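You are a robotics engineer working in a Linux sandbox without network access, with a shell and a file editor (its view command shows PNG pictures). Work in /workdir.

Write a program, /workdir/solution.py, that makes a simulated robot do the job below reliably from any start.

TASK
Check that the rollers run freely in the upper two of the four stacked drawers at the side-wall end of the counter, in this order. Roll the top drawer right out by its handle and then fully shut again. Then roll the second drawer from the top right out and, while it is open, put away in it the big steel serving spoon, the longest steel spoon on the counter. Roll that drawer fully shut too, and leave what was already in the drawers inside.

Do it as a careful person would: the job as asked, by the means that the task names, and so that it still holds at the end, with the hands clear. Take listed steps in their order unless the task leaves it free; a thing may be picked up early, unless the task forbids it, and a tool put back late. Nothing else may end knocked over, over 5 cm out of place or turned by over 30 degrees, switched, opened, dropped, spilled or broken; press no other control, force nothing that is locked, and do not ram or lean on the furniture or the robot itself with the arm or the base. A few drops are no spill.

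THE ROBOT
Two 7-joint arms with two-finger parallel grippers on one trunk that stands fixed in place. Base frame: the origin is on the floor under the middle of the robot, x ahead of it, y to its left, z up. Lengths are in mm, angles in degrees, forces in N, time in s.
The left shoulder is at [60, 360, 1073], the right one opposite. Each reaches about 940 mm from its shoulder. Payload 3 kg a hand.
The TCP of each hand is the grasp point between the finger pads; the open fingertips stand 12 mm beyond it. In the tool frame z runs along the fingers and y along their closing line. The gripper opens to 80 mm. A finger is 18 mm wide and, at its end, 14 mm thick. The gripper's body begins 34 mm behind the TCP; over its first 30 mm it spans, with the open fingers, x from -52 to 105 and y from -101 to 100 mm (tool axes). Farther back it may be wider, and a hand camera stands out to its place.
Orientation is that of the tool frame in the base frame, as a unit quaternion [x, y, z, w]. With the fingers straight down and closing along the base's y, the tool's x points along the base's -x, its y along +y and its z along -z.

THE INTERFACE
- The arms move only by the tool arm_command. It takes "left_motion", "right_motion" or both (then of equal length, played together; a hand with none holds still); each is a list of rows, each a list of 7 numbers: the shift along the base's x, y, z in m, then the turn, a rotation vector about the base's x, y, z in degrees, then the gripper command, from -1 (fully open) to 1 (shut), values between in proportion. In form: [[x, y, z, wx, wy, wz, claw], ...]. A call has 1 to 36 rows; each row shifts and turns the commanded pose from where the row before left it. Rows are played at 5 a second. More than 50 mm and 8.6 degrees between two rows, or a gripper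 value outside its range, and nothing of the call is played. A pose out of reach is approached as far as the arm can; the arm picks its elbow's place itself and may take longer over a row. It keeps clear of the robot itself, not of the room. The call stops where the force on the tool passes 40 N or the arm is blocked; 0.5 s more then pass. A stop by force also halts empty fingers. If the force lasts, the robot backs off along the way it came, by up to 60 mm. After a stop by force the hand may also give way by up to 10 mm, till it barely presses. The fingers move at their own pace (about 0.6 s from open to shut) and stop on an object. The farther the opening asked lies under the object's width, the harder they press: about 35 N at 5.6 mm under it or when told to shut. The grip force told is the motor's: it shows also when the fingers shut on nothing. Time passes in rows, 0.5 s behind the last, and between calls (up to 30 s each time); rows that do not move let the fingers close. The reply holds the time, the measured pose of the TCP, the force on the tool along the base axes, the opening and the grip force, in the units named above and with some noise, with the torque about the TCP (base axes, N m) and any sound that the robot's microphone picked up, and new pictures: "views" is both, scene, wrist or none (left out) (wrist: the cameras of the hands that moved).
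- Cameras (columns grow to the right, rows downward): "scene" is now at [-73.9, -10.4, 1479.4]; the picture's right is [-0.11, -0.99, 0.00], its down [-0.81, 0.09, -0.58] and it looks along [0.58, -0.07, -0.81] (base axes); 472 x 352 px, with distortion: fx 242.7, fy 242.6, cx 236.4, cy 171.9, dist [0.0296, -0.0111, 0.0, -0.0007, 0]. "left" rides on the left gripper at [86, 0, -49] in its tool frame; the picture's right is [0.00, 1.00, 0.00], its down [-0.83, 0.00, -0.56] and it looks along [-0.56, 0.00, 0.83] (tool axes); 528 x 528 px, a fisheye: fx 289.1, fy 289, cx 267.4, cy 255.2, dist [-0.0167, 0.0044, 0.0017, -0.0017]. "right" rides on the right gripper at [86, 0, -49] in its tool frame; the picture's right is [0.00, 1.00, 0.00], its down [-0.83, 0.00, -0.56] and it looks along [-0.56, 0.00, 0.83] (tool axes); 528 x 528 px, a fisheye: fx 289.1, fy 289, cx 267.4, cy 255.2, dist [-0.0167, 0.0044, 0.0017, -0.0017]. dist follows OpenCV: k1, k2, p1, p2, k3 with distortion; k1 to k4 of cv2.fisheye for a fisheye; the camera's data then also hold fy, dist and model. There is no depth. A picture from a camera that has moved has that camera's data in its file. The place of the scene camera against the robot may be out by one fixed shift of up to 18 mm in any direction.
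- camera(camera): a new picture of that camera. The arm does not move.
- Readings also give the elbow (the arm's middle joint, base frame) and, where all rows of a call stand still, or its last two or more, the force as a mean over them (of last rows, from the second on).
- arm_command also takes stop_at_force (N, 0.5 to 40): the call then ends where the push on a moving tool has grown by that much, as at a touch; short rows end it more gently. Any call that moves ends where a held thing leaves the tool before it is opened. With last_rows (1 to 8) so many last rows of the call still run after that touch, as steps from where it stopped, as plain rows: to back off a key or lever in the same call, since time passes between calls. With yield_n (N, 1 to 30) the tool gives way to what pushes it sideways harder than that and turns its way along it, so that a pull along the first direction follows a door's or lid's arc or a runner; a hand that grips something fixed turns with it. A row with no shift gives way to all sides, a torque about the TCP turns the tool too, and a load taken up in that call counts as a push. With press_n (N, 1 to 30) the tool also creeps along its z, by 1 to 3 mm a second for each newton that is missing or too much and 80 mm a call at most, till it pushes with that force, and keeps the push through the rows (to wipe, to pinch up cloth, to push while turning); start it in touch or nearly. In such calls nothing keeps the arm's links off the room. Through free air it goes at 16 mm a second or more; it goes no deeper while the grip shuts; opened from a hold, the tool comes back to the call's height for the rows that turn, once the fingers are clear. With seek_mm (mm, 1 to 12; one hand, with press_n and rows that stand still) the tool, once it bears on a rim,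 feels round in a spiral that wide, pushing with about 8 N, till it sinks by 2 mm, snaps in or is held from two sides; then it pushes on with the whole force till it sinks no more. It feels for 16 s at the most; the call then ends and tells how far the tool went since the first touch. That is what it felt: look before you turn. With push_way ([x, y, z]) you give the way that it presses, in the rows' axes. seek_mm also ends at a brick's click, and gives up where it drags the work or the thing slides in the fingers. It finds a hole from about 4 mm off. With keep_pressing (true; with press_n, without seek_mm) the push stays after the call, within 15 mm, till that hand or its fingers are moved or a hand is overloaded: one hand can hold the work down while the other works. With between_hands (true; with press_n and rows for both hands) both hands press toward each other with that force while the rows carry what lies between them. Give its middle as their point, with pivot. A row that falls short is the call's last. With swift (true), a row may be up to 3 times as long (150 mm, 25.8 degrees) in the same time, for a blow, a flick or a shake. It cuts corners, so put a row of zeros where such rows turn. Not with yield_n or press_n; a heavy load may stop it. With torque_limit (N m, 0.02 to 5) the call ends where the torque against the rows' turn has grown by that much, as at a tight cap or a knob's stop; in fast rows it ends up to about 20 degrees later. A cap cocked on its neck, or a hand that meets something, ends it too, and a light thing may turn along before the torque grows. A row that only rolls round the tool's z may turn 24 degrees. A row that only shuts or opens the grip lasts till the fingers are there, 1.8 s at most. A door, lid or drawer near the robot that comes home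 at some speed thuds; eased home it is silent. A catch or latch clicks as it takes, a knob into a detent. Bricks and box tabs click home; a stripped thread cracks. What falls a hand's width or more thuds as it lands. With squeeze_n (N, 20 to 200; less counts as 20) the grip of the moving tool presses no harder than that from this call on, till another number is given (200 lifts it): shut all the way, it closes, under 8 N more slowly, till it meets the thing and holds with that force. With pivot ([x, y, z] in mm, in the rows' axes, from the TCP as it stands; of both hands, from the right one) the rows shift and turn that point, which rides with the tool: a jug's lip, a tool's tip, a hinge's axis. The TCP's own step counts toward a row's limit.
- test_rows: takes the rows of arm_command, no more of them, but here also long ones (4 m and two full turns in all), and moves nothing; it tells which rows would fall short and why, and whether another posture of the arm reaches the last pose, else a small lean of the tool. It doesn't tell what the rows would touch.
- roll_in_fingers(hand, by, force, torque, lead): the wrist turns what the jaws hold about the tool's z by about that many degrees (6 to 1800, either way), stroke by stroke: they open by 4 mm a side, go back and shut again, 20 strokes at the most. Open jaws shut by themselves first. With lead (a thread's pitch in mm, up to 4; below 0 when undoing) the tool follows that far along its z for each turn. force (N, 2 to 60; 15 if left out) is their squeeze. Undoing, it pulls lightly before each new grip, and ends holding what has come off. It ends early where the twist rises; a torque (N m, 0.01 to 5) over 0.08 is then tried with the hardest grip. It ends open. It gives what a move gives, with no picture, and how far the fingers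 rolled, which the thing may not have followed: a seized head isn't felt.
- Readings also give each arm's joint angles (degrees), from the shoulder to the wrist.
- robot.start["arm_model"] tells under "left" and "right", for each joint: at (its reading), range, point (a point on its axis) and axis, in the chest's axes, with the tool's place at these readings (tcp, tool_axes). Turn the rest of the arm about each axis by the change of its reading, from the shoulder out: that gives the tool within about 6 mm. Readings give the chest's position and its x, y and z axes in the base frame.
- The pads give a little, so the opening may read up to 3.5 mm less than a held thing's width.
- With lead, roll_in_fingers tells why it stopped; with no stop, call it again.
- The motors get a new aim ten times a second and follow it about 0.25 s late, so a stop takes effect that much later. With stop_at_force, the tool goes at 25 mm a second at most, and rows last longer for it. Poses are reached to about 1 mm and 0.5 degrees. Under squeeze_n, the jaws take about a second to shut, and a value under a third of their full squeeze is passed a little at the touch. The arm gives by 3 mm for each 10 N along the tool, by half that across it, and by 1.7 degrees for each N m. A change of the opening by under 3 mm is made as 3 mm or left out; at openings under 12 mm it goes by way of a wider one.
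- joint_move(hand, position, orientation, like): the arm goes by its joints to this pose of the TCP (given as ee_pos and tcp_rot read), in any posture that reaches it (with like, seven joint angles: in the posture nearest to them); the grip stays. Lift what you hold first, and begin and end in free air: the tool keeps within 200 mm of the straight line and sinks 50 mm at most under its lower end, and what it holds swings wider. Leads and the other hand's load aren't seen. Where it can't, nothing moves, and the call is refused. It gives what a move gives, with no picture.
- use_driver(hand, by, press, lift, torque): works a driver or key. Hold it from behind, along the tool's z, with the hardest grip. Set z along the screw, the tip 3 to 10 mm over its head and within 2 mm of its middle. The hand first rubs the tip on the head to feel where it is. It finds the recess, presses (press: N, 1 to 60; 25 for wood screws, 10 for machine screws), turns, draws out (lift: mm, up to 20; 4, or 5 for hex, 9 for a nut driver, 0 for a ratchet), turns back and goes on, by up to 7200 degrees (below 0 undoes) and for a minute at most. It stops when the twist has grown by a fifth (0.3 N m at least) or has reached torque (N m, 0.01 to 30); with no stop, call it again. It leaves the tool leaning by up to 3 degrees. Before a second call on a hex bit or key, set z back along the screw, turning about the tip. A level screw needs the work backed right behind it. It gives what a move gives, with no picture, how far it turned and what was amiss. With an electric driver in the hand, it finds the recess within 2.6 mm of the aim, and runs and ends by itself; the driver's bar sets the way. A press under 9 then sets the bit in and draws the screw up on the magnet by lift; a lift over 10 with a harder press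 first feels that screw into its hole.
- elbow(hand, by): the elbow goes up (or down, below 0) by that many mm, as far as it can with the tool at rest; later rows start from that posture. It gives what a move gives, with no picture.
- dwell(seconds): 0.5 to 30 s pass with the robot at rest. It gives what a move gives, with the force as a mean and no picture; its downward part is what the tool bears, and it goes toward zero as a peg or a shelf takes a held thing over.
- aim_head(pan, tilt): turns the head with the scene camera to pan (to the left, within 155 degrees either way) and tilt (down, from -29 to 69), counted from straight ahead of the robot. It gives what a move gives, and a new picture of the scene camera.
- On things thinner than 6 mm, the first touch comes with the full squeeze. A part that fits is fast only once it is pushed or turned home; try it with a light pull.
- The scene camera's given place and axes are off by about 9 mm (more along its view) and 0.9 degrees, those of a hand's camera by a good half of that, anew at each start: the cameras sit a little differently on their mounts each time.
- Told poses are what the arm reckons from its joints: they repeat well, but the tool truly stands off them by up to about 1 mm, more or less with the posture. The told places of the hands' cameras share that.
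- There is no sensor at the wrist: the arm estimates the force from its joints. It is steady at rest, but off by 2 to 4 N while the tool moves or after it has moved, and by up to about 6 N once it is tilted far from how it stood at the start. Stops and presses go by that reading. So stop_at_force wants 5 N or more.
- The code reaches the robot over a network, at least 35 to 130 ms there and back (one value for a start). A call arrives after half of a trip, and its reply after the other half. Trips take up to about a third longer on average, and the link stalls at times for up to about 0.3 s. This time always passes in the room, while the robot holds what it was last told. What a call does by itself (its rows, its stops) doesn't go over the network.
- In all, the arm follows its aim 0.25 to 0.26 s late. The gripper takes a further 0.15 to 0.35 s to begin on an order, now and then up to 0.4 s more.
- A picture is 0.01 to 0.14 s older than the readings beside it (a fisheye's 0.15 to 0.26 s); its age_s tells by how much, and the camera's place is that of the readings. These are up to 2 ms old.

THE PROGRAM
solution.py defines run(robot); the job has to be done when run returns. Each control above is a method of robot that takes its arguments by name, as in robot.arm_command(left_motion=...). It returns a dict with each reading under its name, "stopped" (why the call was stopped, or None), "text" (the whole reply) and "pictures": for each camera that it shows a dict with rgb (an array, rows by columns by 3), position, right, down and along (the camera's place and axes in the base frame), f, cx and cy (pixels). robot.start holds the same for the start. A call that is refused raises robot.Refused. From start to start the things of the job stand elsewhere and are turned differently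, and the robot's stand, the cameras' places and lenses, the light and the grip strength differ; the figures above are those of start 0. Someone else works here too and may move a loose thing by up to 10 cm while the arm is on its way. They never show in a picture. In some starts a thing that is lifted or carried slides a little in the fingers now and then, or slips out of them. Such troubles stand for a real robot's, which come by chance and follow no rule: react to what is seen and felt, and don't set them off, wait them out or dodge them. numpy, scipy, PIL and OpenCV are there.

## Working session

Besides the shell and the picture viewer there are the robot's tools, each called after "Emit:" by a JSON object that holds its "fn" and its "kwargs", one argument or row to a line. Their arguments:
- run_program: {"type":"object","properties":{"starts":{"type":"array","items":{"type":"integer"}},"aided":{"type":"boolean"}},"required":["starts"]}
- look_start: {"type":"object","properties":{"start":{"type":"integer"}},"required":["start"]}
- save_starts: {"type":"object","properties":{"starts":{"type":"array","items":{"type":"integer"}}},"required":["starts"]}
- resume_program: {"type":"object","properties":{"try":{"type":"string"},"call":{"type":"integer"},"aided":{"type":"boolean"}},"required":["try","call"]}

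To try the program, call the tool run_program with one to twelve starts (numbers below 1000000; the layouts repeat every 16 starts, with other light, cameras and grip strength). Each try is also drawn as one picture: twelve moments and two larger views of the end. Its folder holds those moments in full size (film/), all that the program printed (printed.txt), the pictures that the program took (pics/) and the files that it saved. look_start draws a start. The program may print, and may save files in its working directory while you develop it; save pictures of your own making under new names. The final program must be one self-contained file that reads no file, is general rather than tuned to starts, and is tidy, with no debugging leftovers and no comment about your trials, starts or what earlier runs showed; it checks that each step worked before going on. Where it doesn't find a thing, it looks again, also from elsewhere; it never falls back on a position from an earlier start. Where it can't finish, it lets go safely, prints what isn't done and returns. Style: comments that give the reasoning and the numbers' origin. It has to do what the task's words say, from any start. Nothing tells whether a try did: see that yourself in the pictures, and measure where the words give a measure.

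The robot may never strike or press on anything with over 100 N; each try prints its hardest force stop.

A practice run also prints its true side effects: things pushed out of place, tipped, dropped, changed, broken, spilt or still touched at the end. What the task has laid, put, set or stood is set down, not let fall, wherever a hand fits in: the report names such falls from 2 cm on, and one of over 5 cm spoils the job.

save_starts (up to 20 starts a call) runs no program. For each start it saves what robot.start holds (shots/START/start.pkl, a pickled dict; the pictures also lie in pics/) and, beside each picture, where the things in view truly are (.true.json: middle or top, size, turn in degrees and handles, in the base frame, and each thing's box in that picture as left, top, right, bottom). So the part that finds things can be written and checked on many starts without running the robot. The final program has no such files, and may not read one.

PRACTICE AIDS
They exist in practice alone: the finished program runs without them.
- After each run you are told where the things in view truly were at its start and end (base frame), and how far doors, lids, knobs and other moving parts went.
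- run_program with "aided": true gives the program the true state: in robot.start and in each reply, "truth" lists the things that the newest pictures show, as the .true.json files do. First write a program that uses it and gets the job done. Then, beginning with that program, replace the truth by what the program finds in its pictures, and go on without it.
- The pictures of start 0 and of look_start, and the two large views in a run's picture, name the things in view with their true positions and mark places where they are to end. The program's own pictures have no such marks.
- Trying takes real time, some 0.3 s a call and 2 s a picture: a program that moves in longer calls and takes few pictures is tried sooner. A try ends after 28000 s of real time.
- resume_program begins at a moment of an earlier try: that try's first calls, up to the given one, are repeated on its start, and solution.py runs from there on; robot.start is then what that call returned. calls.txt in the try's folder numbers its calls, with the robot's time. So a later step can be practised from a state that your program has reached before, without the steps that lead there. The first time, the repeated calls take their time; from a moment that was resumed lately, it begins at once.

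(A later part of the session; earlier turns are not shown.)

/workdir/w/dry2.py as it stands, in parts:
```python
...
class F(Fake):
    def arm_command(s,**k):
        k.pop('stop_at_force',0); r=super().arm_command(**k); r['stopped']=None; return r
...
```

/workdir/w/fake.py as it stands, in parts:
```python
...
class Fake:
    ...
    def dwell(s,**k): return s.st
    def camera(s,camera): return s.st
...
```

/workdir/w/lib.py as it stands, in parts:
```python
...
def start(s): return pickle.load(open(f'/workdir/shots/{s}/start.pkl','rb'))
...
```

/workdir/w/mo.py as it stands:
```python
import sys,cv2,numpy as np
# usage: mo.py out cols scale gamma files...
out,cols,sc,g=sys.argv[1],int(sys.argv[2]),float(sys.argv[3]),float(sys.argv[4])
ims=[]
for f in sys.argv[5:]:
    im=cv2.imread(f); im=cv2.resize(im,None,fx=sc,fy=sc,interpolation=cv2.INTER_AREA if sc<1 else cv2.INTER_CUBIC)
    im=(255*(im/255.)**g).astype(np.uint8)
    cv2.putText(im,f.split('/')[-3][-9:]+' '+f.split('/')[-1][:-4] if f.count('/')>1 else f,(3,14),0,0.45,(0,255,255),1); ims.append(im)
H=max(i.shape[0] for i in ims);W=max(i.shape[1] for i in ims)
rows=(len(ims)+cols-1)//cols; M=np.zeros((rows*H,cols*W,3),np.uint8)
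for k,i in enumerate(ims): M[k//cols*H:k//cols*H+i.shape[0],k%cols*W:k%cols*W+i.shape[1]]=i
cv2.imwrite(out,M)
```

```bash
cd /workdir/runs && for s in 34 35 36; do echo == $s; sed -n '/lanes/,$p' 015_start$s/log.txt | grep -v ' plan \| at look\| at wait' | cut -c1-170; done
```

```text
== 34
132.9 lanes 0.0:20/90/0 0.0:125/90/0 1.0:30/-90/0 1.3:20/90/5 1.3:125/90/5 1.4:-100/90/5 1.5:125/-90/0 1.5:20/90/-6 1.5:125/90/-6 2.2:30/-90/5 2.5:30/-90/-6 2.7:125/-90/5
139.0     true spoon [ -45. -206.  916.] -167 tilt 0 [905.0, 927.0]
139.0 search [ -42. -203.  905.] 193.5 0.55
150.7 at the spoon [ -65. -209. 1077.] [-13.  24.  23.  91. -23.  56. -41.] miss 0.5
150.7 choice Grip(side=1, pitch=0, roll=16, yaw=0) 0.0:20/90/0
151.8     true spoon [ -45. -206.  916.] -167 tilt 0 [905.0, 927.0]
151.8 search [ -44. -204.  905.] 193.0 0.71
162.2   level 0 7.6
162.2 pick 7.6 [ -67.9 -209.2  926.2] 40.2
163.2 leg [ -67. -210.  962.] [0.4 0.1 0.7] 7.6
164.2 leg [ -68. -169.  961.] [-0.5 -0.4 -0.9] 7.6
167.3 PRACTICE DROP 0.5652574809611528
172.4 SLIP [-18.  58. 959.] None
184.3     true spoon [-71. 224. 639.] -69 tilt 8 [610.0, 668.0]
184.3 search [-475. -284.  905.] 8.5 0.27
191.9     true spoon [-71. 224. 639.] -69 tilt 8 [610.0, 667.0]
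191.9 search [  94. -380.  905.] 178.5 0.3
201.4     true spoon [-70. 225. 638.] -69 tilt 8 [610.0, 667.0]
201.4 search [-73. 231. 617.] 293.0 0.54
209.6 at the spoon [-64. 209. 782.] [ 18.  31.  20. 127. -24.  26.  79.] miss 0.8
209.6 choice Grip(side=-1, pitch=0, roll=0, yaw=0) 0.0:20/90/0
210.8     true spoon [-69. 224. 638.] -70 tilt 8 [610.0, 667.0]
210.8 search [-69. 229. 617.] 290.0 0.51
219.4   level 48 0.0
226.1   level 36 0.0
232.4   level 24 0.0
236.2   stop right [-60.3 206.2 656.7] 31.9 stopped in row 2 (right hand): the force on the tool changed by as much as was asked; the commanded pose now l None
236.2 pick 31.9 [-60.3 206.2 656.7] 0.0
249.1     true spoon [-55. 228. 636.] -75 tilt 10 [609.0, 663.0]
249.1 search [-476. -284.  905.] 8.5 0.26
256.1     true spoon [-55. 228. 636.] -75 tilt 11 [608.0, 663.0]
256.1 search [  94. -381.  905.] 178.5 0.31
264.9     true spoon [-55. 228. 636.] -75 tilt 11 [608.0, 663.0]
264.9 search [-54. 231. 617.] 287.0 0.52
273.5 at the spoon [-47. 208. 782.] [ 15.  34.  22. 123. -27.  28.  87.] miss 0.7
273.5 choice Grip(side=-1, pitch=0, roll=0, yaw=0) 0.0:20/90/0
274.6     true spoon [-55. 228. 636.] -75 tilt 11 [608.0, 663.0]
274.6 search [-53. 233. 617.] 287.5 0.55
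282.8   level 48 0.0
289.6   level 36 0.0
296.2   level 24 0.0
299.9   stop right [-46.  209.9 656. ] 31.9 stopped in row 2 (right hand): the force on the tool changed by as much as was asked; the commanded pose now l None
299.9 pick 31.9 [-46.  209.9 656. ] 0.0
312.6     true spoon [-55. 228. 636.] -74 tilt 11 [608.0, 663.0]
312.6 search [-478. -284.  905.] 8.0 0.27
319.6     true spoon [-55. 228. 636.] -74 tilt 11 [608.0, 663.0]
319.6 search [  94. -381.  905.] 178.5 0.28
328.4     true spoon [-55. 228. 636.] -74 tilt 11 [608.0, 663.0]
328.4 search [-51. 223. 617.] 287.5 0.54
336.7 at the spoon [-45. 200. 783.] [ 12.  34.  25. 122. -29.  29.  86.] miss 1.0
336.7 choice Grip(side=-1, pitch=0, roll=0, yaw=0) 0.0:20/90/0
337.8     true spoon [-55. 228. 636.] -74 tilt 11 [608.0, 663.0]
337.8 search [-53. 233. 617.] 287.5 0.53
346.7   level 48 0.0
353.1   level 36 0.0
359.5   level 24 0.0
363.1   stop right [-45.4 210.  655.5] 31.9 stopped in row 2 (right hand): the force on the tool changed by as much as was asked; the commanded pose now l None
363.1 pick 31.9 [-45.4 210.  655.5] 0.0
376.2     true spoon [-57. 227. 636.] -73 tilt 10 [609.0, 662.0]
376.2 search [-479. -284.  905.] 8.0 0.27
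384.5     true spoon [-57. 227. 636.] -73 tilt 10 [609.0, 662.0]
384.5 search [  94. -381.  905.] 178.5 0.31
394.0     true spoon [-57. 227. 635.] -73 tilt 10 [609.0, 662.0]
394.0 search [-57. 233. 617.] 288.5 0.54
TROUBLE the spoon fell into the drawer and could not be laid straight
420.2   stop left [ 45.2   1.9 653.5] 11.4 stopped in row 21 (left hand): the force on the tool changed by as much as was asked; the commanded pose now l click
420.2 roll -15 0.1 11.4 [ 1.  4. -1.] click
== 35
135.0 lanes 0.0:130/90/0 0.1:25/90/0 1.2:125/-90/0 1.3:130/90/5 1.3:25/90/5 1.5:-100/90/5 1.5:130/90/-6 1.6:25/90/-6 1.7:35/-90/0 2.5:125/-90/5 2.7:125/-90/-6 2.9:35/-90/
140.9     true spoon [-175. -145.  916.] 123 tilt 0 [905.0, 927.0]
140.9 search [-176. -141.  905.] 123.0 0.57
150.8 at the spoon [-189. -121. 1072.] [ 9. 33.  6. 72. -3. 75. 26.] miss 1.2
150.8 choice Grip(side=1, pitch=0, roll=0, yaw=0) 1.5:-100/90/5
151.9     true spoon [-175. -145.  916.] 123 tilt 0 [905.0, 927.0]
151.9 search [-178. -139.  905.] 124.0 0.56
161.8   level 0 8.1
161.8 pick 8.1 [-191.4 -119.7  921.1] 36.2
162.8 leg [-191. -119.  955.] [ 0.3  0.2 -1. ] 8.1
163.9 leg [-191.  -79.  957.] [-0.6  0.   0.9] 8.1
166.5 PRACTICE DROP 0.6189735519173558
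171.4 SLIP [-135.  130.  956.] None
182.8     true spoon [-96.  88. 627.] 100 tilt 179 [616.0, 638.0]
182.8 search [  13. -365.  905.] 330.0 0.33
190.8     true spoon [-95.  89. 627.] 100 tilt 179 [616.0, 638.0]
190.8 search [  55. -363.  905.] 345.0 0.28
199.9     true spoon [-95.  89. 627.] 100 tilt 179 [616.0, 638.0]
199.9 search [-92.  89. 617.] 97.5 0.52
207.7 at the spoon [-96. 113. 783.] [31. 52.  3. 83. -4. 45. 72.] miss 0.6
207.7 choice Grip(side=1, pitch=0, roll=0, yaw=0) 1.5:-100/90/5
208.8     true spoon [-95.  89. 627.] 100 tilt 179 [616.0, 638.0]
208.8 search [-94.  87. 617.] 100.0 0.57
216.7   level 48 0.0
223.0   level 36 0.0
229.6   level 24 0.0
236.3   level 12 3.9
240.3   stop right [-98.4 111.6 637.2] 32.0 stopped in row 3 (right hand): the force on the tool changed by as much as was asked; the commanded pose now l None
242.9 pick 3.2 [-99.  111.2 637.1] 36.2
256.1     true spoon [-111.   86.  627.] 89 tilt 179 [616.0, 638.0]
256.1 search [   5. -366.  905.] 334.0 0.31
264.1     true spoon [-111.   86.  627.] 89 tilt 179 [616.0, 638.0]
264.1 search [-183.  -15.  905.] 0.5 0.27
271.9     true spoon [-111.   86.  627.] 89 tilt 179 [616.0, 638.0]
271.9 search [-108.   91.  617.] 86.0 0.5
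280.3 at the spoon [-106.  114.  782.] [32. 50.  2. 86. -2. 43. 83.] miss 1.2
280.3 choice Grip(side=1, pitch=0, roll=0, yaw=0) 1.5:-100/90/5
281.4     true spoon [-111.   86.  627.] 89 tilt 179 [616.0, 638.0]
281.4 search [-110.   82.  617.] 88.0 0.53
290.0   level 48 0.0
296.3   level 36 0.0
302.9   level 24 3.9
309.2 pick 3.9 [-109.4  105.8  647. ] 36.0
322.5     true spoon [-120.   87.  627.] 84 tilt 179 [616.0, 638.0]
322.5 search [  12. -365.  905.] 330.0 0.33
330.4     true spoon [-119.   86.  627.] 84 tilt 179 [616.0, 638.0]
330.4 search [-184.  -15.  905.] 0.5 0.26
339.1     true spoon [-119.   86.  627.] 84 tilt 179 [616.0, 638.0]
339.1 search [-115.   92.  617.] 81.5 0.51
347.0 at the spoon [-111.  117.  783.] [36. 50. -4. 88.  4. 43. 84.] miss 1.0
347.0 choice Grip(side=1, pitch=0, roll=0, yaw=0) 1.5:-100/90/5
348.1     true spoon [-119.   86.  627.] 85 tilt 179 [616.0, 638.0]
348.1 search [-119.   83.  617.] 83.0 0.5
356.4   level 48 0.0
362.9   level 36 0.0
369.4   level 24 3.9
375.7 pick 3.9 [-115.9  106.8  647.2] 36.1
389.3     true spoon [-128.   87.  627.] 79 tilt 179 [616.0, 638.0]
389.3 search [   4. -362.  905.] 331.0 0.32
396.9     true spoon [-128.   87.  627.] 79 tilt 179 [616.0, 638.0]
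396.9 search [  96. -378.  905.] 179.0 0.26
404.8     true spoon [-128.   86.  627.] 79 tilt 179 [616.0, 638.0]
404.8 search [-124.   91.  617.] 76.5 0.51
TROUBLE the spoon fell into the drawer and could not be laid straight
432.1   stop left [-46.    2.7 654.8] 10.8 stopped in row 27 (left hand): the force on the tool changed by as much as was asked; the commanded pose now l click
432.1 roll -15 0.1 10.8 [-1.  5.  2.] click
== 36
138.0 lanes 0.0:130/90/0 0.1:25/90/0 0.9:125/-90/0 1.3:130/90/5 1.3:25/90/5 1.5:130/90/-6 1.5:-100/90/5 1.6:25/90/-6 1.7:35/-90/0 2.1:125/-90/5 2.4:125/-90/-6 2.9:35/-90/
144.2     true spoon [-151. -146.  916.] -34 tilt 0 [905.0, 927.0]
144.2 search [-153. -144.  905.] 326.0 0.6
155.4 at the spoon [-134. -158. 1071.] [ 2. 29.  9. 78. -5. 73.  0.] miss 0.7
155.4 choice Grip(side=-1, pitch=0, roll=0, yaw=0) 0.1:25/90/0
156.5     true spoon [-151. -146.  916.] -34 tilt 0 [905.0, 927.0]
156.5 search [-149. -148.  905.] 326.0 0.57
166.8   level 0 7.8
166.8 pick 7.8 [-129.4 -161.7  921.1] 44.4
167.8 leg [-130. -161.  956.] [-0.6 -0.1  0.2] 7.8
168.8 leg [-129. -122.  956.] [ 0.3 -0.2 -0.3] 7.8
171.4 PRACTICE DROP 0.362380312426972
176.6 SLIP [-74.  16. 956.] None
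189.8     true spoon [-141.   96.  661.] -29 tilt 20 [604.0, 718.0]
189.8 search [-483. -283.  905.] 7.5 0.35
198.0     true spoon [-141.   96.  661.] -29 tilt 20 [604.0, 718.0]
198.0 search [  55. -371.  905.] 346.0 0.33
206.5     true spoon [-141.   96.  661.] -29 tilt 20 [604.0, 718.0]
206.5 search [ 83. 239. 617.] 87.0 0.33
212.4     true spoon [-141.   96.  661.] -29 tilt 20 [604.0, 718.0]
212.4 search [ 79. 233. 617.] 86.0 0.34
222.0     true spoon [-141.   96.  661.] -29 tilt 20 [604.0, 718.0]
222.0 search [-147.   64.  617.] 344.5 0.4
222.0 no way (0, -110, 1130) -20
222.0 no way (-350, -130, 1130) 0
234.8     true spoon [-141.   96.  661.] -29 tilt 20 [604.0, 718.0]
234.8 search [  34. -361.  905.] 331.5 0.34
242.8     true spoon [-141.   96.  661.] -30 tilt 20 [604.0, 718.0]
242.8 search [-649.  -47.  905.] 7.5 0.31
263.1   stop right [-126.6   62.3  798.8] 79.6 stopped in row 6 (right hand): the force on the tool passed its limit at 40 N (the readings are from after the None
TROUBLE the right arm was stopped on its way to the spoon: stopped in row 6 (right hand): the force on the tool passed its limit at 40 N (the readings are from after the 
290.5   stop left [ 44.9   2.6 655.3] 11.2 stopped in row 26 (left hand): the force on the tool changed by as much as was asked; the commanded pose now l click
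290.5 roll -15 0.1 11.2 [0. 2. 3.] click
```

```bash
cd /workdir/runs && for d in 015_*; do echo == $d; grep -A3 ' grip ' $d/log.txt | grep -v '^--' | grep 'grip\|roll 20\|stop' | grep -v 'row [123][0-9]' | cut -c1-150 | head -8; done; cat 015_start40/printed.txt | head; ls 015_start40 015_start40/pics 015_start40/film
```

```text
== 015_start32
37.2 grip 11.3 [ 44.5   3.5 796.3] 28.0
38.8 roll 20 17.4 11.3 [ -1. -11.  -0.] None
98.3 grip 11.3 [ 46.1   1.9 653.4] 28.0
99.9 roll 20 19.0 11.3 [-1. -9.  1.] None
== 015_start33
38.5 grip 11.2 [2.000e-01 2.900e+00 7.973e+02] 44.7
40.0 roll 20 17.5 11.2 [ 3. -6.  2.] None
101.3 grip 10.8 [-44.2   3.5 654.2] 45.7
102.9 roll 20 18.2 10.8 [ 2. -7.  0.] None
== 015_start34
37.0 grip 11.4 [ 46.3   2.  796.7] 40.0
38.7 roll 20 18.7 11.4 [ 1. -3. -1.] None
98.7 grip 11.4 [ 45.    1.9 653.5] 40.1
100.2 roll 20 18.8 11.4 [ 2. -4. -2.] None
== 015_start35
37.4 grip 11.3 [-5.000e-01  2.900e+00  7.966e+02] 36.2
38.9 roll 20 17.4 11.3 [ 4. -6.  2.] None
100.9 grip 10.8 [-46.1   2.5 654.7] 36.1
102.5 roll 20 18.2 10.8 [ 1. -7. -0.] None
== 015_start36
39.2 grip 11.2 [ 45.3   3.3 797.3] 45.2
40.8 roll 20 17.7 11.2 [ 3. -7.  5.] None
103.5 grip 11.2 [ 44.8   2.5 655.3] 44.8
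105.0 roll 20 17.1 11.2 [ 2. -8.  3.] None
== 015_start37
38.9 grip 11.3 [ 44.9   3.5 796.6] 36.4
40.3 roll 20 17.9 11.3 [-2. -2. -1.] None
101.5 grip 11.3 [ 44.8   3.9 653.6] 36.1
103.1 roll 20 18.3 11.3 [-2. -3.  1.] None
== 015_start38
35.8 grip 11.4 [4.000e-01 2.400e+00 7.967e+02] 27.0
37.4 roll 20 17.6 11.4 [  1. -10.  -0.] None
99.5 grip 11.4 [-3.000e-01  3.300e+00  6.532e+02] 27.1
101.1 roll 20 17.3 11.4 [  1. -10.  -1.] None
== 015_start39
39.1 grip 10.8 [-45.4   3.3 797.1] 35.5
40.7 roll 20 13.8 10.8 [ -1. -11.   2.] None
103.2 grip 10.8 [-44.6   1.9 654.5] 36.2
104.7 roll 20 15.0 10.8 [ -1. -10.   3.] None
327.8 grip 10.8 [-45.7 477.7 654.7] 35.5
== 015_start40
39.7 grip 11.2 [3.000e-01 2.900e+00 7.973e+02] 20.9
41.6   stop left [-7.000e-01  8.800e+00  7.978e+02] 11.2 stopped in row 5 (left hand): the force on the tool passed its limit at 40 N (the readings ar
41.6 roll 20 5.9 11.2 [ 1. -5.  2.] None
== 015_start41
35.5 grip 11.3 [ 46.1   3.6 796.9] 25.0
37.1 roll 20 15.9 11.3 [ -0. -12.   1.] None
87.5 grip 11.3 [ 46.7   2.1 653.7] 25.2
88.9 roll 20 18.0 11.3 [-1. -5.  0.] None
Stopped: the drawer does not open.
Not done: roll the top drawer out; roll the second drawer out; lay the spoon in it; shut the second drawer.
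015_start40:
calls.txt
film
film.png
log.txt
pics
printed.txt
solution.py
views.txt

015_start40/film:
00_0s.png
01_6s.png
02_12s.png
03_12s.png
04_18s.png
05_24s.png
06_30s.png
07_37s.png
08_43s.png
09_43s.png
10_48s.png
11_48s.png

015_start40/pics:
000_left.json
000_left.png
000_right.json
000_right.png
000_scene.json
000_scene.png
005_right.json
005_right.png
010_right.json
010_right.png
021_left.json
021_left.png
```

View /workdir/runs/015_start40/film.png

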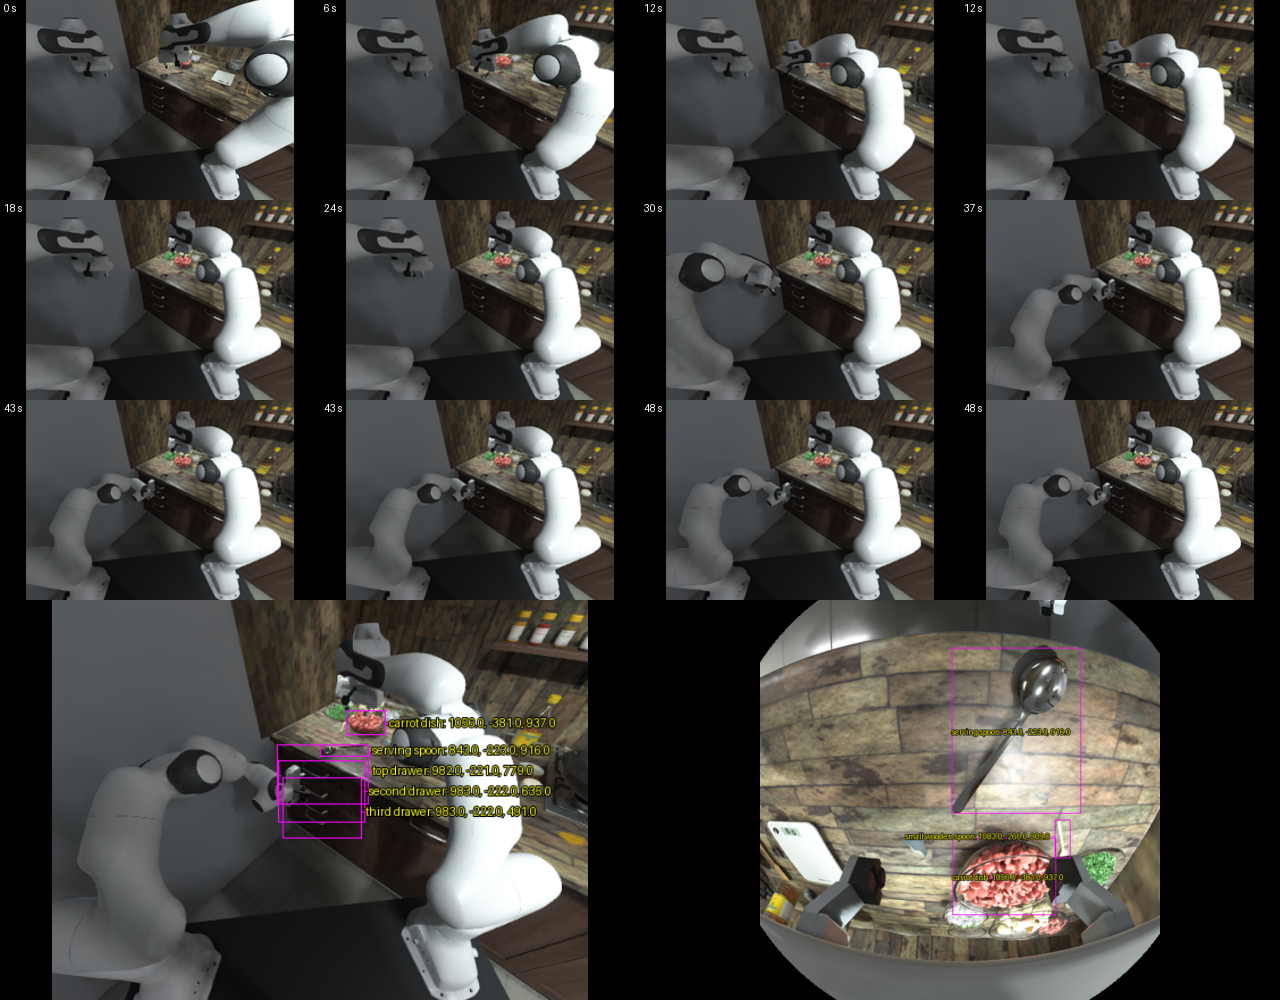

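```bash
cd /workdir && cat > solution.py <<'E'
import numpy as np
def run(robot):
    n=np.array([-np.cos(np.radians(0)),0,0])
    import json
    T={t['name']:t for t in robot.start.get('truth') or []}
    ax=np.array([-0.7071,0.7071,0])
    if 'top drawer' in T: ax=np.array(T['top drawer']['axis']); print('axis',ax)
    def show(tag,s): print(tag,s['time_s'],s['left_ee_pos'],s['left_contact_force'],s['left_ft_torque'],s['left_gripper_width'],s['left_grasp_force'],s['left_joint angles'],(s.get('stopped') or '')[:60],s.get('heard'))
    show('start',robot.start)
    show('dwell',robot.dwell(seconds=1))
    for k in range(8):
        s=robot.arm_command(left_motion=[[*(ax*0.002),0,0,0,1],[0]*6+[1],[0]*6+[1]])
        show('pull',s)
E
```

```text
(no output)
```

Emit:
{"fn": "resume_program", "kwargs": {
  "try": "015_start40",
  "call": 18,
  "aided": true
}}

```text
start 40: the program ran to its end; ended at 51 s after 9 calls; force stops 0; side effects: drawers drawer4 is still touched; picture: runs/016_start40/film.png
truly, at the start (base frame, mm): top drawer middle [983.0, -222.0, 779.0], slid to 0.0 (shut 0.0, open 475.0); second drawer middle [983.0, -222.0, 635.0], slid to 0.0 (shut 0.0, open 475.0); serving spoon middle [843.0, -223.0, 916.0], turned 107.0 degrees
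truly, at the end (base frame, mm): top drawer middle [981.0, -220.0, 779.0], slid to 2.5 (shut 0.0, open 475.0); second drawer middle [983.0, -222.0, 635.0], slid to 0.0 (shut 0.0, open 475.0); serving spoon middle [843.0, -223.0, 916.0], turned 107.0 degrees; carrot dish middle [1056.0, -381.0, 937.0], turned -135.0 degrees; small wooden spoon middle [1083.0, -260.0, 909.0], turned -22.0 degrees; third drawer middle [983.0, -222.0, 491.0], slid to 0.0 (shut 0.0, open 475.0)
truly, parts that move: top drawer slides from 0 (shut) to 475 (open) mm: 0 at the start, 0 to 2.5 on the way, 2.5 at the end; second drawer slides from 0 (shut) to 475 (open) mm: 0 at the start, 0 to 0 on the way, 0 at the end; third drawer slides from 0 (shut) to 475 (open) mm: 0 at the start, 0 to 0 on the way, 0 at the end
axis [-0.71  0.71  0.  ]
start 39.7 [805.0, -45.5, 797.3] [-1.5, 0.0, 0.9] [0.45, 0.11, -0.37] 11.2 20.7 [12.3, 70.4, 21.6, 65.0, 141.2, 33.2, -81.3]  None
dwell 41.3 [805.1, -45.5, 797.3] [-1.5, 0.0, 0.8] [0.44, 0.22, -0.48] 11.2 20.4 [12.3, 70.4, 21.6, 65.0, 141.2, 33.1, -81.3]  None
pull 42.5 [805.0, -45.4, 797.3] [2.5, -3.1, 0.9] [0.49, 0.14, -0.4] 11.2 21.0 [12.2, 70.3, 21.6, 65.1, 141.2, 33.2, -81.3]  None
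pull 43.6 [804.8, -45.0, 797.1] [6.3, -7.2, 0.2] [0.52, 0.1, -0.38] 11.2 20.7 [12.1, 70.2, 21.6, 65.4, 141.2, 33.4, -81.4]  None
pull 44.8 [804.3, -44.5, 797.1] [10.3, -9.6, 0.5] [0.57, 0.23, -0.44] 11.2 21.3 [12.0, 70.0, 21.7, 65.8, 141.3, 33.6, -81.5]  None
pull 46.0 [803.2, -43.7, 797.1] [12.1, -11.3, 0.3] [0.62, 0.25, -0.45] 11.2 21.1 [11.8, 69.7, 21.7, 66.3, 141.3, 33.8, -81.6]  None
pull 47.1 [801.7, -42.4, 797.5] [13.7, -11.7, 0.6] [0.71, 0.3, -0.56] 11.2 21.0 [11.6, 69.3, 21.7, 67.1, 141.4, 34.1, -81.9]  None
pull 48.3 [800.0, -41.0, 797.7] [14.2, -10.5, 0.4] [0.62, 0.24, -0.68] 11.2 21.5 [11.3, 68.8, 21.8, 68.1, 141.7, 34.4, -82.3]  None
pull 49.5 [799.1, -40.3, 798.0] [12.0, -10.6, 2.4] [0.7, 0.28, -0.56] 11.2 21.1 [11.1, 68.6, 21.9, 68.7, 141.8, 34.8, -82.4]  None
pull 50.7 [797.5, -38.7, 798.3] [12.6, -12.3, 1.8] [0.66, 0.3, -0.51] 11.2 20.9 [10.8, 68.2, 21.9, 69.5, 141.9, 35.1, -82.7]  None
```

```bash
cd /workdir && cat > solution.py <<'E'
import numpy as np
def run(robot):
    ax=np.array([-0.7071,0.7071,0])
    p0=np.array(robot.start['left_ee_pos'])
    def show(tag,s):
        T={t['name']:t for t in s.get('truth') or []}
        print(tag,s['time_s'],'hand %.1f'%((np.array(s['left_ee_pos'])-p0)@ax),'F %.1f'%(np.array(s['left_contact_force'])@ax),s['left_contact_force'],s['left_gripper_width'],s['left_grasp_force'],(s.get('stopped') or '')[:160],s.get('heard'),{k:v for k,v in T.get('top drawer',{}).items() if 'slid' in k})
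    for k in range(14):
        s=robot.arm_command(left_motion=[[*(ax*0.002),0,0,0,1],[0]*6+[1],[0]*6+[1]],views='scene')
        show('pull',s)
E
```

```text
(no output)
```

Emit:
{"fn": "resume_program", "kwargs": {
  "try": "015_start40",
  "call": 18,
  "aided": true
}}

```text
start 40: the program ran to its end; ended at 56 s after 14 calls; force stops 0; side effects: none; picture: runs/017_start40/film.png
truly, at the start (base frame, mm): top drawer middle [983.0, -222.0, 779.0], slid to 0.0 (shut 0.0, open 475.0); second drawer middle [983.0, -222.0, 635.0], slid to 0.0 (shut 0.0, open 475.0); serving spoon middle [843.0, -223.0, 916.0], turned 107.0 degrees
truly, at the end (base frame, mm): top drawer middle [983.0, -222.0, 779.0], slid to 0.0 (shut 0.0, open 475.0); second drawer middle [983.0, -222.0, 635.0], slid to 0.0 (shut 0.0, open 475.0); serving spoon middle [843.0, -223.0, 916.0], turned 107.0 degrees; carrot dish middle [1056.0, -381.0, 937.0], turned -135.0 degrees; small wooden spoon middle [1083.0, -260.0, 909.0], turned -22.0 degrees; third drawer middle [983.0, -222.0, 491.0], slid to 0.0 (shut 0.0, open 475.0)
truly, parts that move: top drawer slides from 0 (shut) to 475 (open) mm: 0 at the start, 0 to 2.5 on the way, 0 at the end; second drawer slides from 0 (shut) to 475 (open) mm: 0 at the start, 0 to 0 on the way, 0 at the end; third drawer slides from 0 (shut) to 475 (open) mm: 0 at the start, 0 to 0 on the way, 0 at the end
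pull 40.9 hand 0.1 F -4.0 [2.6, -3.0, 0.9] 11.2 20.4  None {}
pull 42.1 hand 0.6 F -8.7 [6.4, -5.9, -0.3] 11.2 21.0  None {}
pull 43.3 hand 1.3 F -13.7 [11.2, -8.2, -1.2] 11.2 20.9  None {}
pull 44.5 hand 2.5 F -16.8 [13.9, -9.8, -0.6] 11.2 20.9  None {}
pull 45.6 hand 4.6 F -17.8 [12.9, -12.3, 0.1] 11.2 21.4  None {}
pull 46.8 hand 7.0 F -16.4 [13.0, -10.2, 1.4] 11.2 20.9  None {}
pull 48.0 hand 7.7 F -18.0 [13.9, -11.5, 1.8] 11.2 20.6  None {}
pull 49.2 hand 10.4 F -18.0 [13.4, -12.0, 3.5] 11.2 20.9  None {}
pull 50.4 hand 12.0 F -16.5 [11.9, -11.4, 2.9] 11.2 20.9  None {}
pull 51.3 hand 19.7 F -4.3 [3.9, -2.2, 2.6] 0.0 16.3 stopped in row 3 (left hand): the held thing left the tool; the commanded pose is now the measured one None {}
pull 52.5 hand 21.8 F -3.0 [2.2, -2.0, 2.9] 0.0 16.8  None {}
pull 53.6 hand 23.1 F -2.3 [1.9, -1.4, 2.4] 0.0 16.1  None {}
pull 54.8 hand 25.7 F -2.1 [2.1, -0.9, 3.4] 0.0 16.5  None {}
pull 56.0 hand 27.0 F -2.2 [1.3, -1.8, 3.5] 0.0 16.6  None {}
```

```bash
cd /workdir && grep -n '39.2 s' runs/015_start36/calls.txt; cat > solution.py <<'E'
import numpy as np
def run(robot):
    ax=np.array([-0.7071,0.7071,0])
    p0=np.array(robot.start['left_ee_pos'])
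    def show(tag,s):
        print(tag,s['time_s'],'hand %.1f'%((np.array(s['left_ee_pos'])-p0)@ax),'F %.1f'%(np.array(s['left_contact_force'])@ax),s['left_gripper_width'],s['left_grasp_force'],(s.get('stopped') or '')[:160],s.get('heard') or '')
    show('start',robot.start)
    for d in [2]*10+[4]*6+[-4]*6+[-2]*10:
        s=robot.arm_command(left_motion=[[*(ax*d/1000),0,0,0,1],[0]*6+[1],[0]*6+[1]])
        show('pull',s)
E
```

```text
18:18 39.2 s arm_command
```

Emit:
{"fn": "resume_program", "kwargs": {
  "try": "015_start36",
  "call": 18,
  "aided": true
}}

```text
start 36: the program ran to its end; ended at 78 s after 32 calls; force stops 0; side effects: drawers drawer4 is still touched; picture: runs/018_start36/film.png
truly, at the start (base frame, mm): top drawer middle [912.0, -222.0, 779.0], slid to 0.0 (shut 0.0, open 475.0); second drawer middle [912.0, -222.0, 635.0], slid to 0.0 (shut 0.0, open 475.0); serving spoon middle [734.0, -257.0, 916.0], turned 11.0 degrees
truly, at the end (base frame, mm): top drawer middle [912.0, -221.0, 779.0], slid to 0.3 (shut 0.0, open 475.0); second drawer middle [912.0, -222.0, 635.0], slid to 0.0 (shut 0.0, open 475.0); serving spoon middle [734.0, -257.0, 916.0], turned 11.0 degrees; carrot dish middle [985.0, -381.0, 937.0], turned -135.0 degrees; small wooden spoon middle [1012.0, -260.0, 909.0], turned -22.0 degrees; third drawer middle [912.0, -222.0, 491.0], slid to 0.0 (shut 0.0, open 475.0)
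truly, parts that move: top drawer slides from 0 (shut) to 475 (open) mm: 0 at the start, 0 to 42.5 on the way, 0.3 at the end; second drawer slides from 0 (shut) to 475 (open) mm: 0 at the start, 0 to 0 on the way, 0 at the end; third drawer slides from 0 (shut) to 475 (open) mm: 0 at the start, 0 to 0 on the way, 0 at the end
start 39.2 hand 0.0 F 1.7 11.2 44.8  
pull 40.4 hand 0.0 F -2.8 11.2 45.3  
pull 41.6 hand 0.8 F -7.6 11.2 45.3  
pull 42.8 hand 1.4 F -12.4 11.2 45.5  
pull 44.0 hand 2.0 F -15.7 11.2 44.7  
pull 45.2 hand 4.0 F -16.3 11.2 44.7  
pull 46.5 hand 6.5 F -14.6 11.2 44.7  
pull 47.7 hand 9.8 F -12.0 11.2 44.5  
pull 48.9 hand 11.7 F -10.8 11.2 44.9  
pull 50.1 hand 14.6 F -10.7 11.2 45.1  
pull 51.3 hand 17.5 F -7.8 11.2 44.5  
pull 52.5 hand 22.1 F -4.7 11.2 44.7  
pull 53.7 hand 26.6 F -4.8 11.2 45.1  
pull 54.9 hand 30.3 F -5.8 11.2 45.4  
pull 56.1 hand 34.3 F -5.9 11.2 45.0  
pull 57.4 hand 38.0 F -3.8 11.2 44.4  
pull 58.6 hand 42.1 F -4.7 11.2 44.5  
pull 59.8 hand 41.1 F 2.3 11.2 44.5  
pull 61.0 hand 36.6 F 3.7 11.2 45.0  
pull 62.2 hand 32.7 F 3.0 11.2 45.0  
pull 63.4 hand 28.7 F 3.2 11.2 45.3  
pull 64.6 hand 24.9 F 4.3 11.2 45.1  
pull 65.8 hand 20.9 F 5.9 11.2 45.2  
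pull 67.1 hand 18.7 F 3.2 11.2 44.8  
pull 68.3 hand 16.5 F 0.4 11.2 44.4  
pull 69.5 hand 13.1 F -0.1 11.2 44.7  
pull 70.7 hand 10.9 F -3.0 11.2 45.3  
pull 71.9 hand 7.3 F -4.7 11.2 44.8  
pull 73.1 hand 4.9 F -7.6 11.2 44.8  
pull 74.3 hand 2.5 F -9.2 11.2 45.3  
pull 75.6 hand 1.8 F -6.1 11.2 45.1  
pull 76.8 hand 0.6 F -3.2 11.2 45.2  click
pull 78.0 hand 0.1 F 1.5 11.2 45.1
```

```bash
cd /workdir && cat > solution.py <<'E'
import numpy as np
def run(robot):
    ax=np.array([-0.7071,0.7071,0])
    p0=np.array(robot.start['left_ee_pos']); S=[robot.start]
    print(robot.start['left_tcp_rot'])
    def show(tag,s):
        S[0]=s
        print(tag,'hand %.1f'%((np.array(s['left_ee_pos'])-p0)@ax),'F %.1f'%(np.array(s['left_contact_force'])@ax),s['left_gripper_width'],s['left_grasp_force'],(s.get('stopped') or '')[:160],s.get('heard') or '')
    for depth in (6,3,-3,-6,-9,-11,-13):
        s=robot.arm_command(left_motion=[[0]*6+[0.4]]*6)
        d=p0+depth*ax-np.array(s['left_ee_pos'])
        s=robot.arm_command(left_motion=[[*(d/1000),0,0,0,0.4]]+[[0]*6+[.4]]*2)
        show('open %d'%depth,s)
        show('  grip',robot.arm_command(left_motion=[[0]*6+[1]]*8))
    for k in range(14):
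        s=robot.arm_command(left_motion=[[*(ax*0.002),0,0,0,1],[0]*6+[1],[0]*6+[1]])
        show('pull',s)
E
```

```text
(no output)
```

Emit:
{"fn": "resume_program", "kwargs": {
  "try": "015_start40",
  "call": 18,
  "aided": true
}}

```text
start 40: the program ran to its end; ended at 96 s after 35 calls; force stops 2, the hardest at 40 N; side effects: drawers drawer4 is still touched; picture: runs/019_start40/film.png
truly, at the start (base frame, mm): top drawer middle [983.0, -222.0, 779.0], slid to 0.0 (shut 0.0, open 475.0); second drawer middle [983.0, -222.0, 635.0], slid to 0.0 (shut 0.0, open 475.0); serving spoon middle [843.0, -223.0, 916.0], turned 107.0 degrees
truly, at the end (base frame, mm): top drawer middle [964.0, -203.0, 779.0], slid to 26.0 (shut 0.0, open 475.0); second drawer middle [983.0, -222.0, 635.0], slid to 0.0 (shut 0.0, open 475.0); serving spoon middle [843.0, -223.0, 916.0], turned 107.0 degrees; carrot dish middle [1056.0, -381.0, 937.0], turned -135.0 degrees; small wooden spoon middle [1083.0, -260.0, 909.0], turned -22.0 degrees; third drawer middle [983.0, -222.0, 491.0], slid to 0.0 (shut 0.0, open 475.0)
truly, parts that move: top drawer slides from 0 (shut) to 475 (open) mm: 0 at the start, 0 to 26 on the way, 26 at the end; second drawer slides from 0 (shut) to 475 (open) mm: 0 at the start, 0 to 0 on the way, 0 at the end; third drawer slides from 0 (shut) to 475 (open) mm: 0 at the start, 0 to 0 on the way, 0 at the end
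[-0.29, 0.697, -0.605, 0.253]
open 6 hand 5.7 F -2.5 24.5 0.1  
  grip hand 5.7 F -2.5 11.2 21.0  
open 3 hand 2.8 F -0.6 24.5 0.1  
  grip hand 2.7 F -1.4 11.2 21.1  
open -3 hand -2.2 F -1.1 24.5 0.1  
  grip hand -2.3 F -0.9 11.5 21.1  
open -6 hand -6.9 F -1.9 24.5 0.0  
  grip hand -6.9 F -2.3 11.5 21.0 stopped in row 1 (left hand): the force on the tool passed its limit at 40 N (the readings are from after the stop); the commanded pose is now the measured one 
open -9 hand -8.2 F -1.6 24.5 0.0  
  grip hand -8.4 F -1.6 11.5 21.3  
open -11 hand -10.9 F -3.3 24.5 0.0  
  grip hand -13.7 F -9.1 0.0 15.2  
open -13 hand -9.9 F -2.0 24.1 0.0  
  grip hand -10.3 F -0.7 10.8 20.8 stopped in row 1 (left hand): the force on the tool passed its limit at 40 N (the readings are from after the stop); the commanded pose is now the measured one 
pull hand -8.3 F -3.3 11.5 21.1  
pull hand -8.3 F -10.1 11.5 20.8  
pull hand -7.6 F -15.6 11.5 21.1  
pull hand -6.9 F -18.4 11.5 21.2  
pull hand -5.5 F -19.7 11.5 20.9  
pull hand -2.8 F -17.3 11.5 21.1  
pull hand 0.1 F -15.1 11.5 20.8  
pull hand 3.1 F -13.6 11.2 21.1  
pull hand 5.2 F -11.2 11.2 20.6  
pull hand 7.8 F -10.3 11.2 21.0  
pull hand 10.5 F -7.8 11.2 21.1  
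pull hand 12.9 F -5.4 11.2 20.9  
pull hand 14.8 F -6.9 11.2 21.2  
pull hand 16.9 F -6.9 11.2 21.3
```

```bash
cd /workdir && cat > solution.py <<'E'
import numpy as np
def run(robot):
    ax=np.array([-0.7071,0.7071,0])
    p0=np.array(robot.start['left_ee_pos']); S=[robot.start]
    def show(tag,s):
        S[0]=s
        print(tag,'hand %.1f'%((np.array(s['left_ee_pos'])-p0)@ax),'F %.1f'%(np.array(s['left_contact_force'])@ax),s['left_contact_force'],s['left_gripper_width'],s['left_grasp_force'],(s.get('stopped') or '')[:60],s.get('heard') or '')
    robot.camera(camera='left')
    for depth in (-11,-12,-13):
        s=robot.arm_command(left_motion=[[0]*6+[0.4]]*6)
        d=p0+depth*ax-np.array(s['left_ee_pos'])
        s=robot.arm_command(left_motion=[[*(d/1000),0,0,0,0.4]]+[[0]*6+[.4]]*2)
        show('open %d'%depth,s)
        show('  grip',robot.arm_command(left_motion=[[0]*6+[1]]*8))
        robot.dwell(seconds=.5); robot.camera(camera='left')
    robot.arm_command(left_motion=[[0]*6+[0.4]]*6)
    robot.arm_command(left_motion=[[*(ax*0.02),0,0,0,.4]]*4+[[0]*6+[1]]*8)
    robot.dwell(seconds=.5); robot.camera(camera='left')
E
```

```text
(no output)
```

Emit:
{"fn": "resume_program", "kwargs": {
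  "try": "015_start40",
  "call": 18,
  "aided": true
}}

```text
start 40: the program ran to its end; ended at 69 s after 20 calls; force stops 0; side effects: none; picture: runs/020_start40/film.png
truly, at the start (base frame, mm): top drawer middle [983.0, -222.0, 779.0], slid to 0.0 (shut 0.0, open 475.0); second drawer middle [983.0, -222.0, 635.0], slid to 0.0 (shut 0.0, open 475.0); serving spoon middle [843.0, -223.0, 916.0], turned 107.0 degrees
truly, at the end (base frame, mm): top drawer middle [982.0, -221.0, 779.0], slid to 0.8 (shut 0.0, open 475.0); second drawer middle [983.0, -222.0, 635.0], slid to 0.0 (shut 0.0, open 475.0); serving spoon middle [843.0, -223.0, 916.0], turned 107.0 degrees; carrot dish middle [1056.0, -381.0, 937.0], turned -135.0 degrees; small wooden spoon middle [1083.0, -260.0, 909.0], turned -22.0 degrees; third drawer middle [983.0, -222.0, 491.0], slid to 0.0 (shut 0.0, open 475.0)
truly, parts that move: top drawer slides from 0 (shut) to 475 (open) mm: 0 at the start, 0 to 1.3 on the way, 0.8 at the end; second drawer slides from 0 (shut) to 475 (open) mm: 0 at the start, 0 to 0 on the way, 0 at the end; third drawer slides from 0 (shut) to 475 (open) mm: 0 at the start, 0 to 0 on the way, 0 at the end
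open -11 hand -11.3 F -2.3 [1.0, -2.2, 1.6] 24.5 0.0  
  grip hand -13.5 F -11.1 [8.3, -7.4, -1.8] 0.0 15.2  
open -12 hand -9.4 F -4.1 [3.1, -2.7, 1.1] 24.1 0.0  
  grip hand -9.5 F -5.7 [4.5, -3.6, 1.5] 10.8 20.5  
open -13 hand -12.4 F -1.8 [1.0, -1.5, 2.6] 23.8 0.0  
  grip hand -14.0 F -7.1 [5.5, -4.6, -1.5] 0.0 16.6
```

```bash
cd /workdir && ls runs/020_start40/pics/*.png; python3 w/mo.py w/o.png 2 1.3 0.6 $(ls runs/020_start40/pics/*left.png | tail -5 | sed -n '1p;2p;3p;5p')
```

```text
runs/020_start40/pics/027_left.png
runs/020_start40/pics/033_left.png
runs/020_start40/pics/039_left.png
runs/020_start40/pics/045_left.png
runs/020_start40/pics/050_left.png
```

View /workdir/w/o.png

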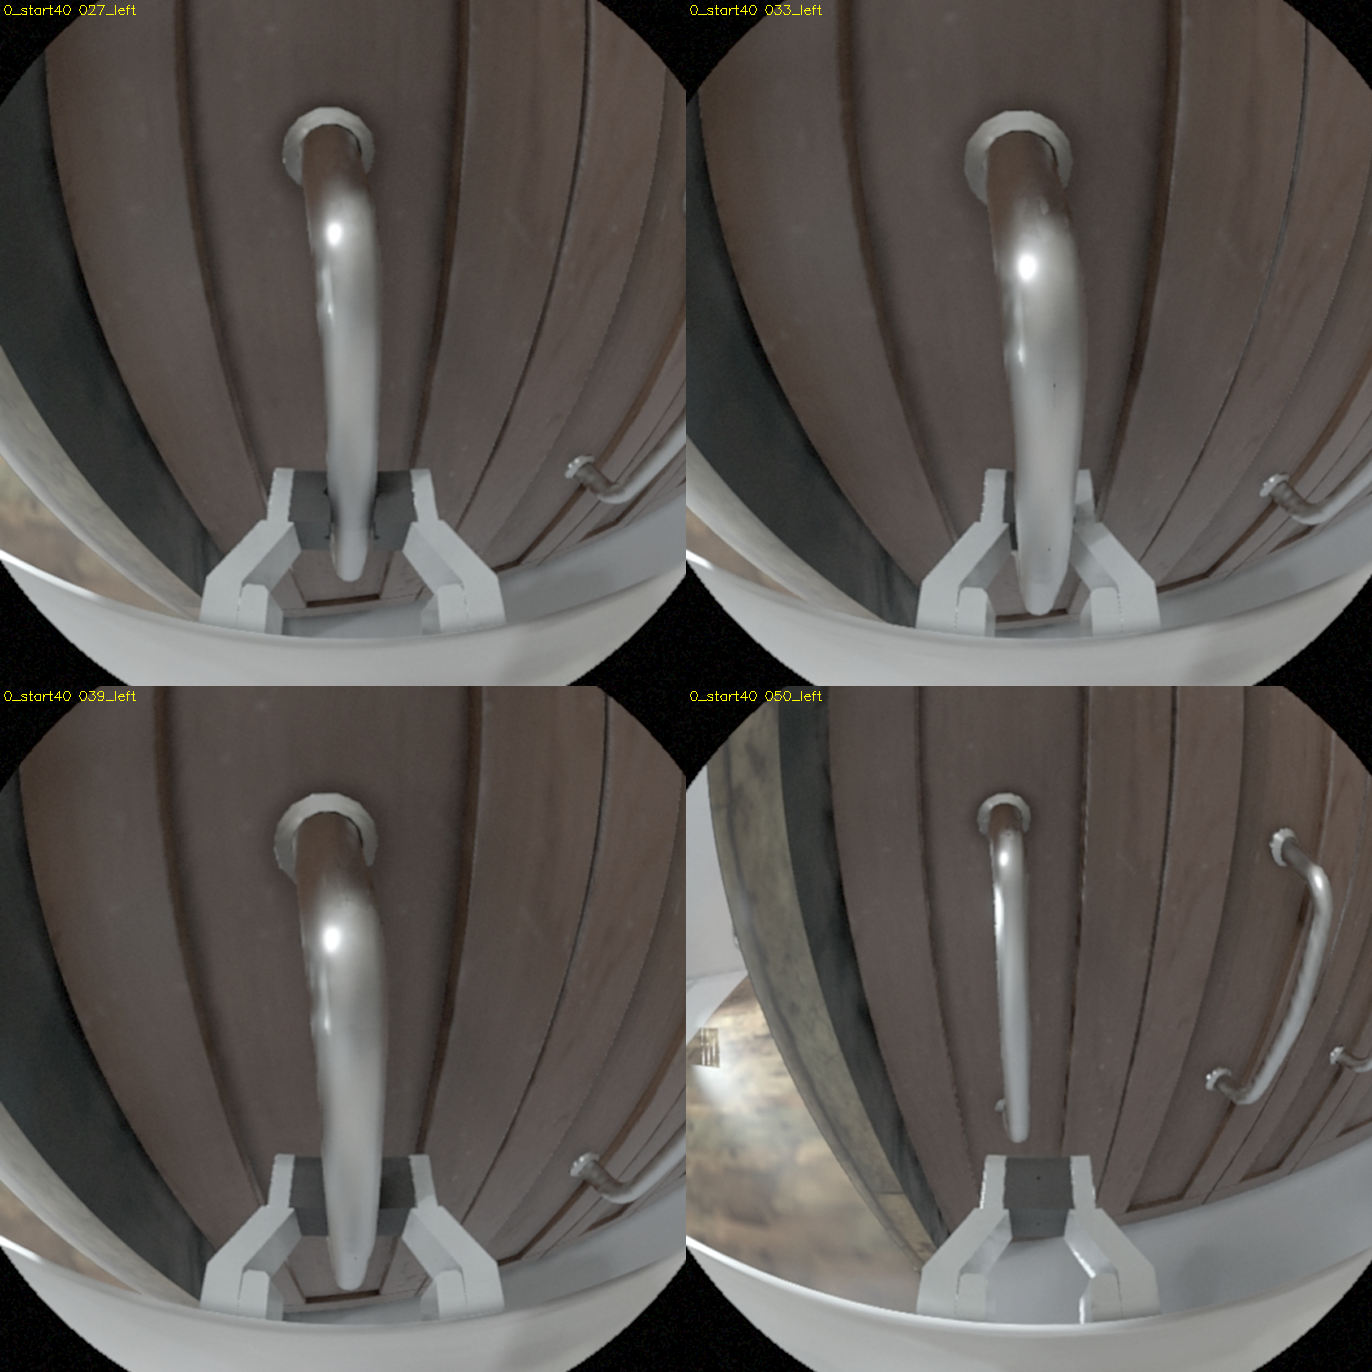

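```bash
cd /workdir && cat > solution.py <<'E'
import numpy as np
def run(robot):
    ax=np.array([-0.7071,0.7071,0])
    p0=np.array(robot.start['left_ee_pos']); S=[robot.start]
    pos=lambda:(np.array(S[0]['left_ee_pos'])-p0)@ax
    F=lambda:np.array(S[0]['left_contact_force'])@ax
    def cmd(rows,**k):
        S[0]=robot.arm_command(left_motion=rows,**k)
        if S[0]['stopped']: print('    stop',S[0]['stopped'][:75],'%.1f'%pos(),S[0]['left_gripper_width'])
    def goto(d,c):
        v=p0+d*ax-np.array(S[0]['left_ee_pos']); cmd([[*(v/1000),0,0,0,c]]+[[0]*6+[c]]*2)
    def op(): cmd([[0]*6+[.4]]*3)
    def sh(): cmd([[0]*6+[1]]*4)
    op(); goto(-9,.4); sh(); print('grip %.1f'%pos(),S[0]['left_gripper_width'])
    cmd([[*(ax*.004),0,0,0,1]]*6,stop_at_force=30); print('%.1f'%pos(),S[0]['left_gripper_width'])
    cmd([[*(ax*.02),0,0,0,1]]*21,yield_n=8); print('%.1f'%pos(),S[0]['left_gripper_width'])
    cmd([[*(ax*.004),0,0,0,1]]*20,yield_n=8,stop_at_force=8); print('%.1f'%pos(),S[0]['left_gripper_width'])
    p0=np.array(S[0]['left_ee_pos'])-(pos()-475)*ax
    for depth in (0,-3,-6,-8,-10,0,-6):
        op(); goto(depth,.4); sh(); f0=F(); out=['depth %d: %.1f w %.1f f0 %.1f |'%(depth,pos(),S[0]['left_gripper_width'],f0)]
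        for k in range(7):
            cmd([[*(ax*0.002),0,0,0,1],[0]*6+[1],[0]*6+[1]]); out.append('%.1f:%.0f/%.1f'%(pos(),F(),S[0]['left_gripper_width']))
        print(*out)
E
```

```text
(no output)
```

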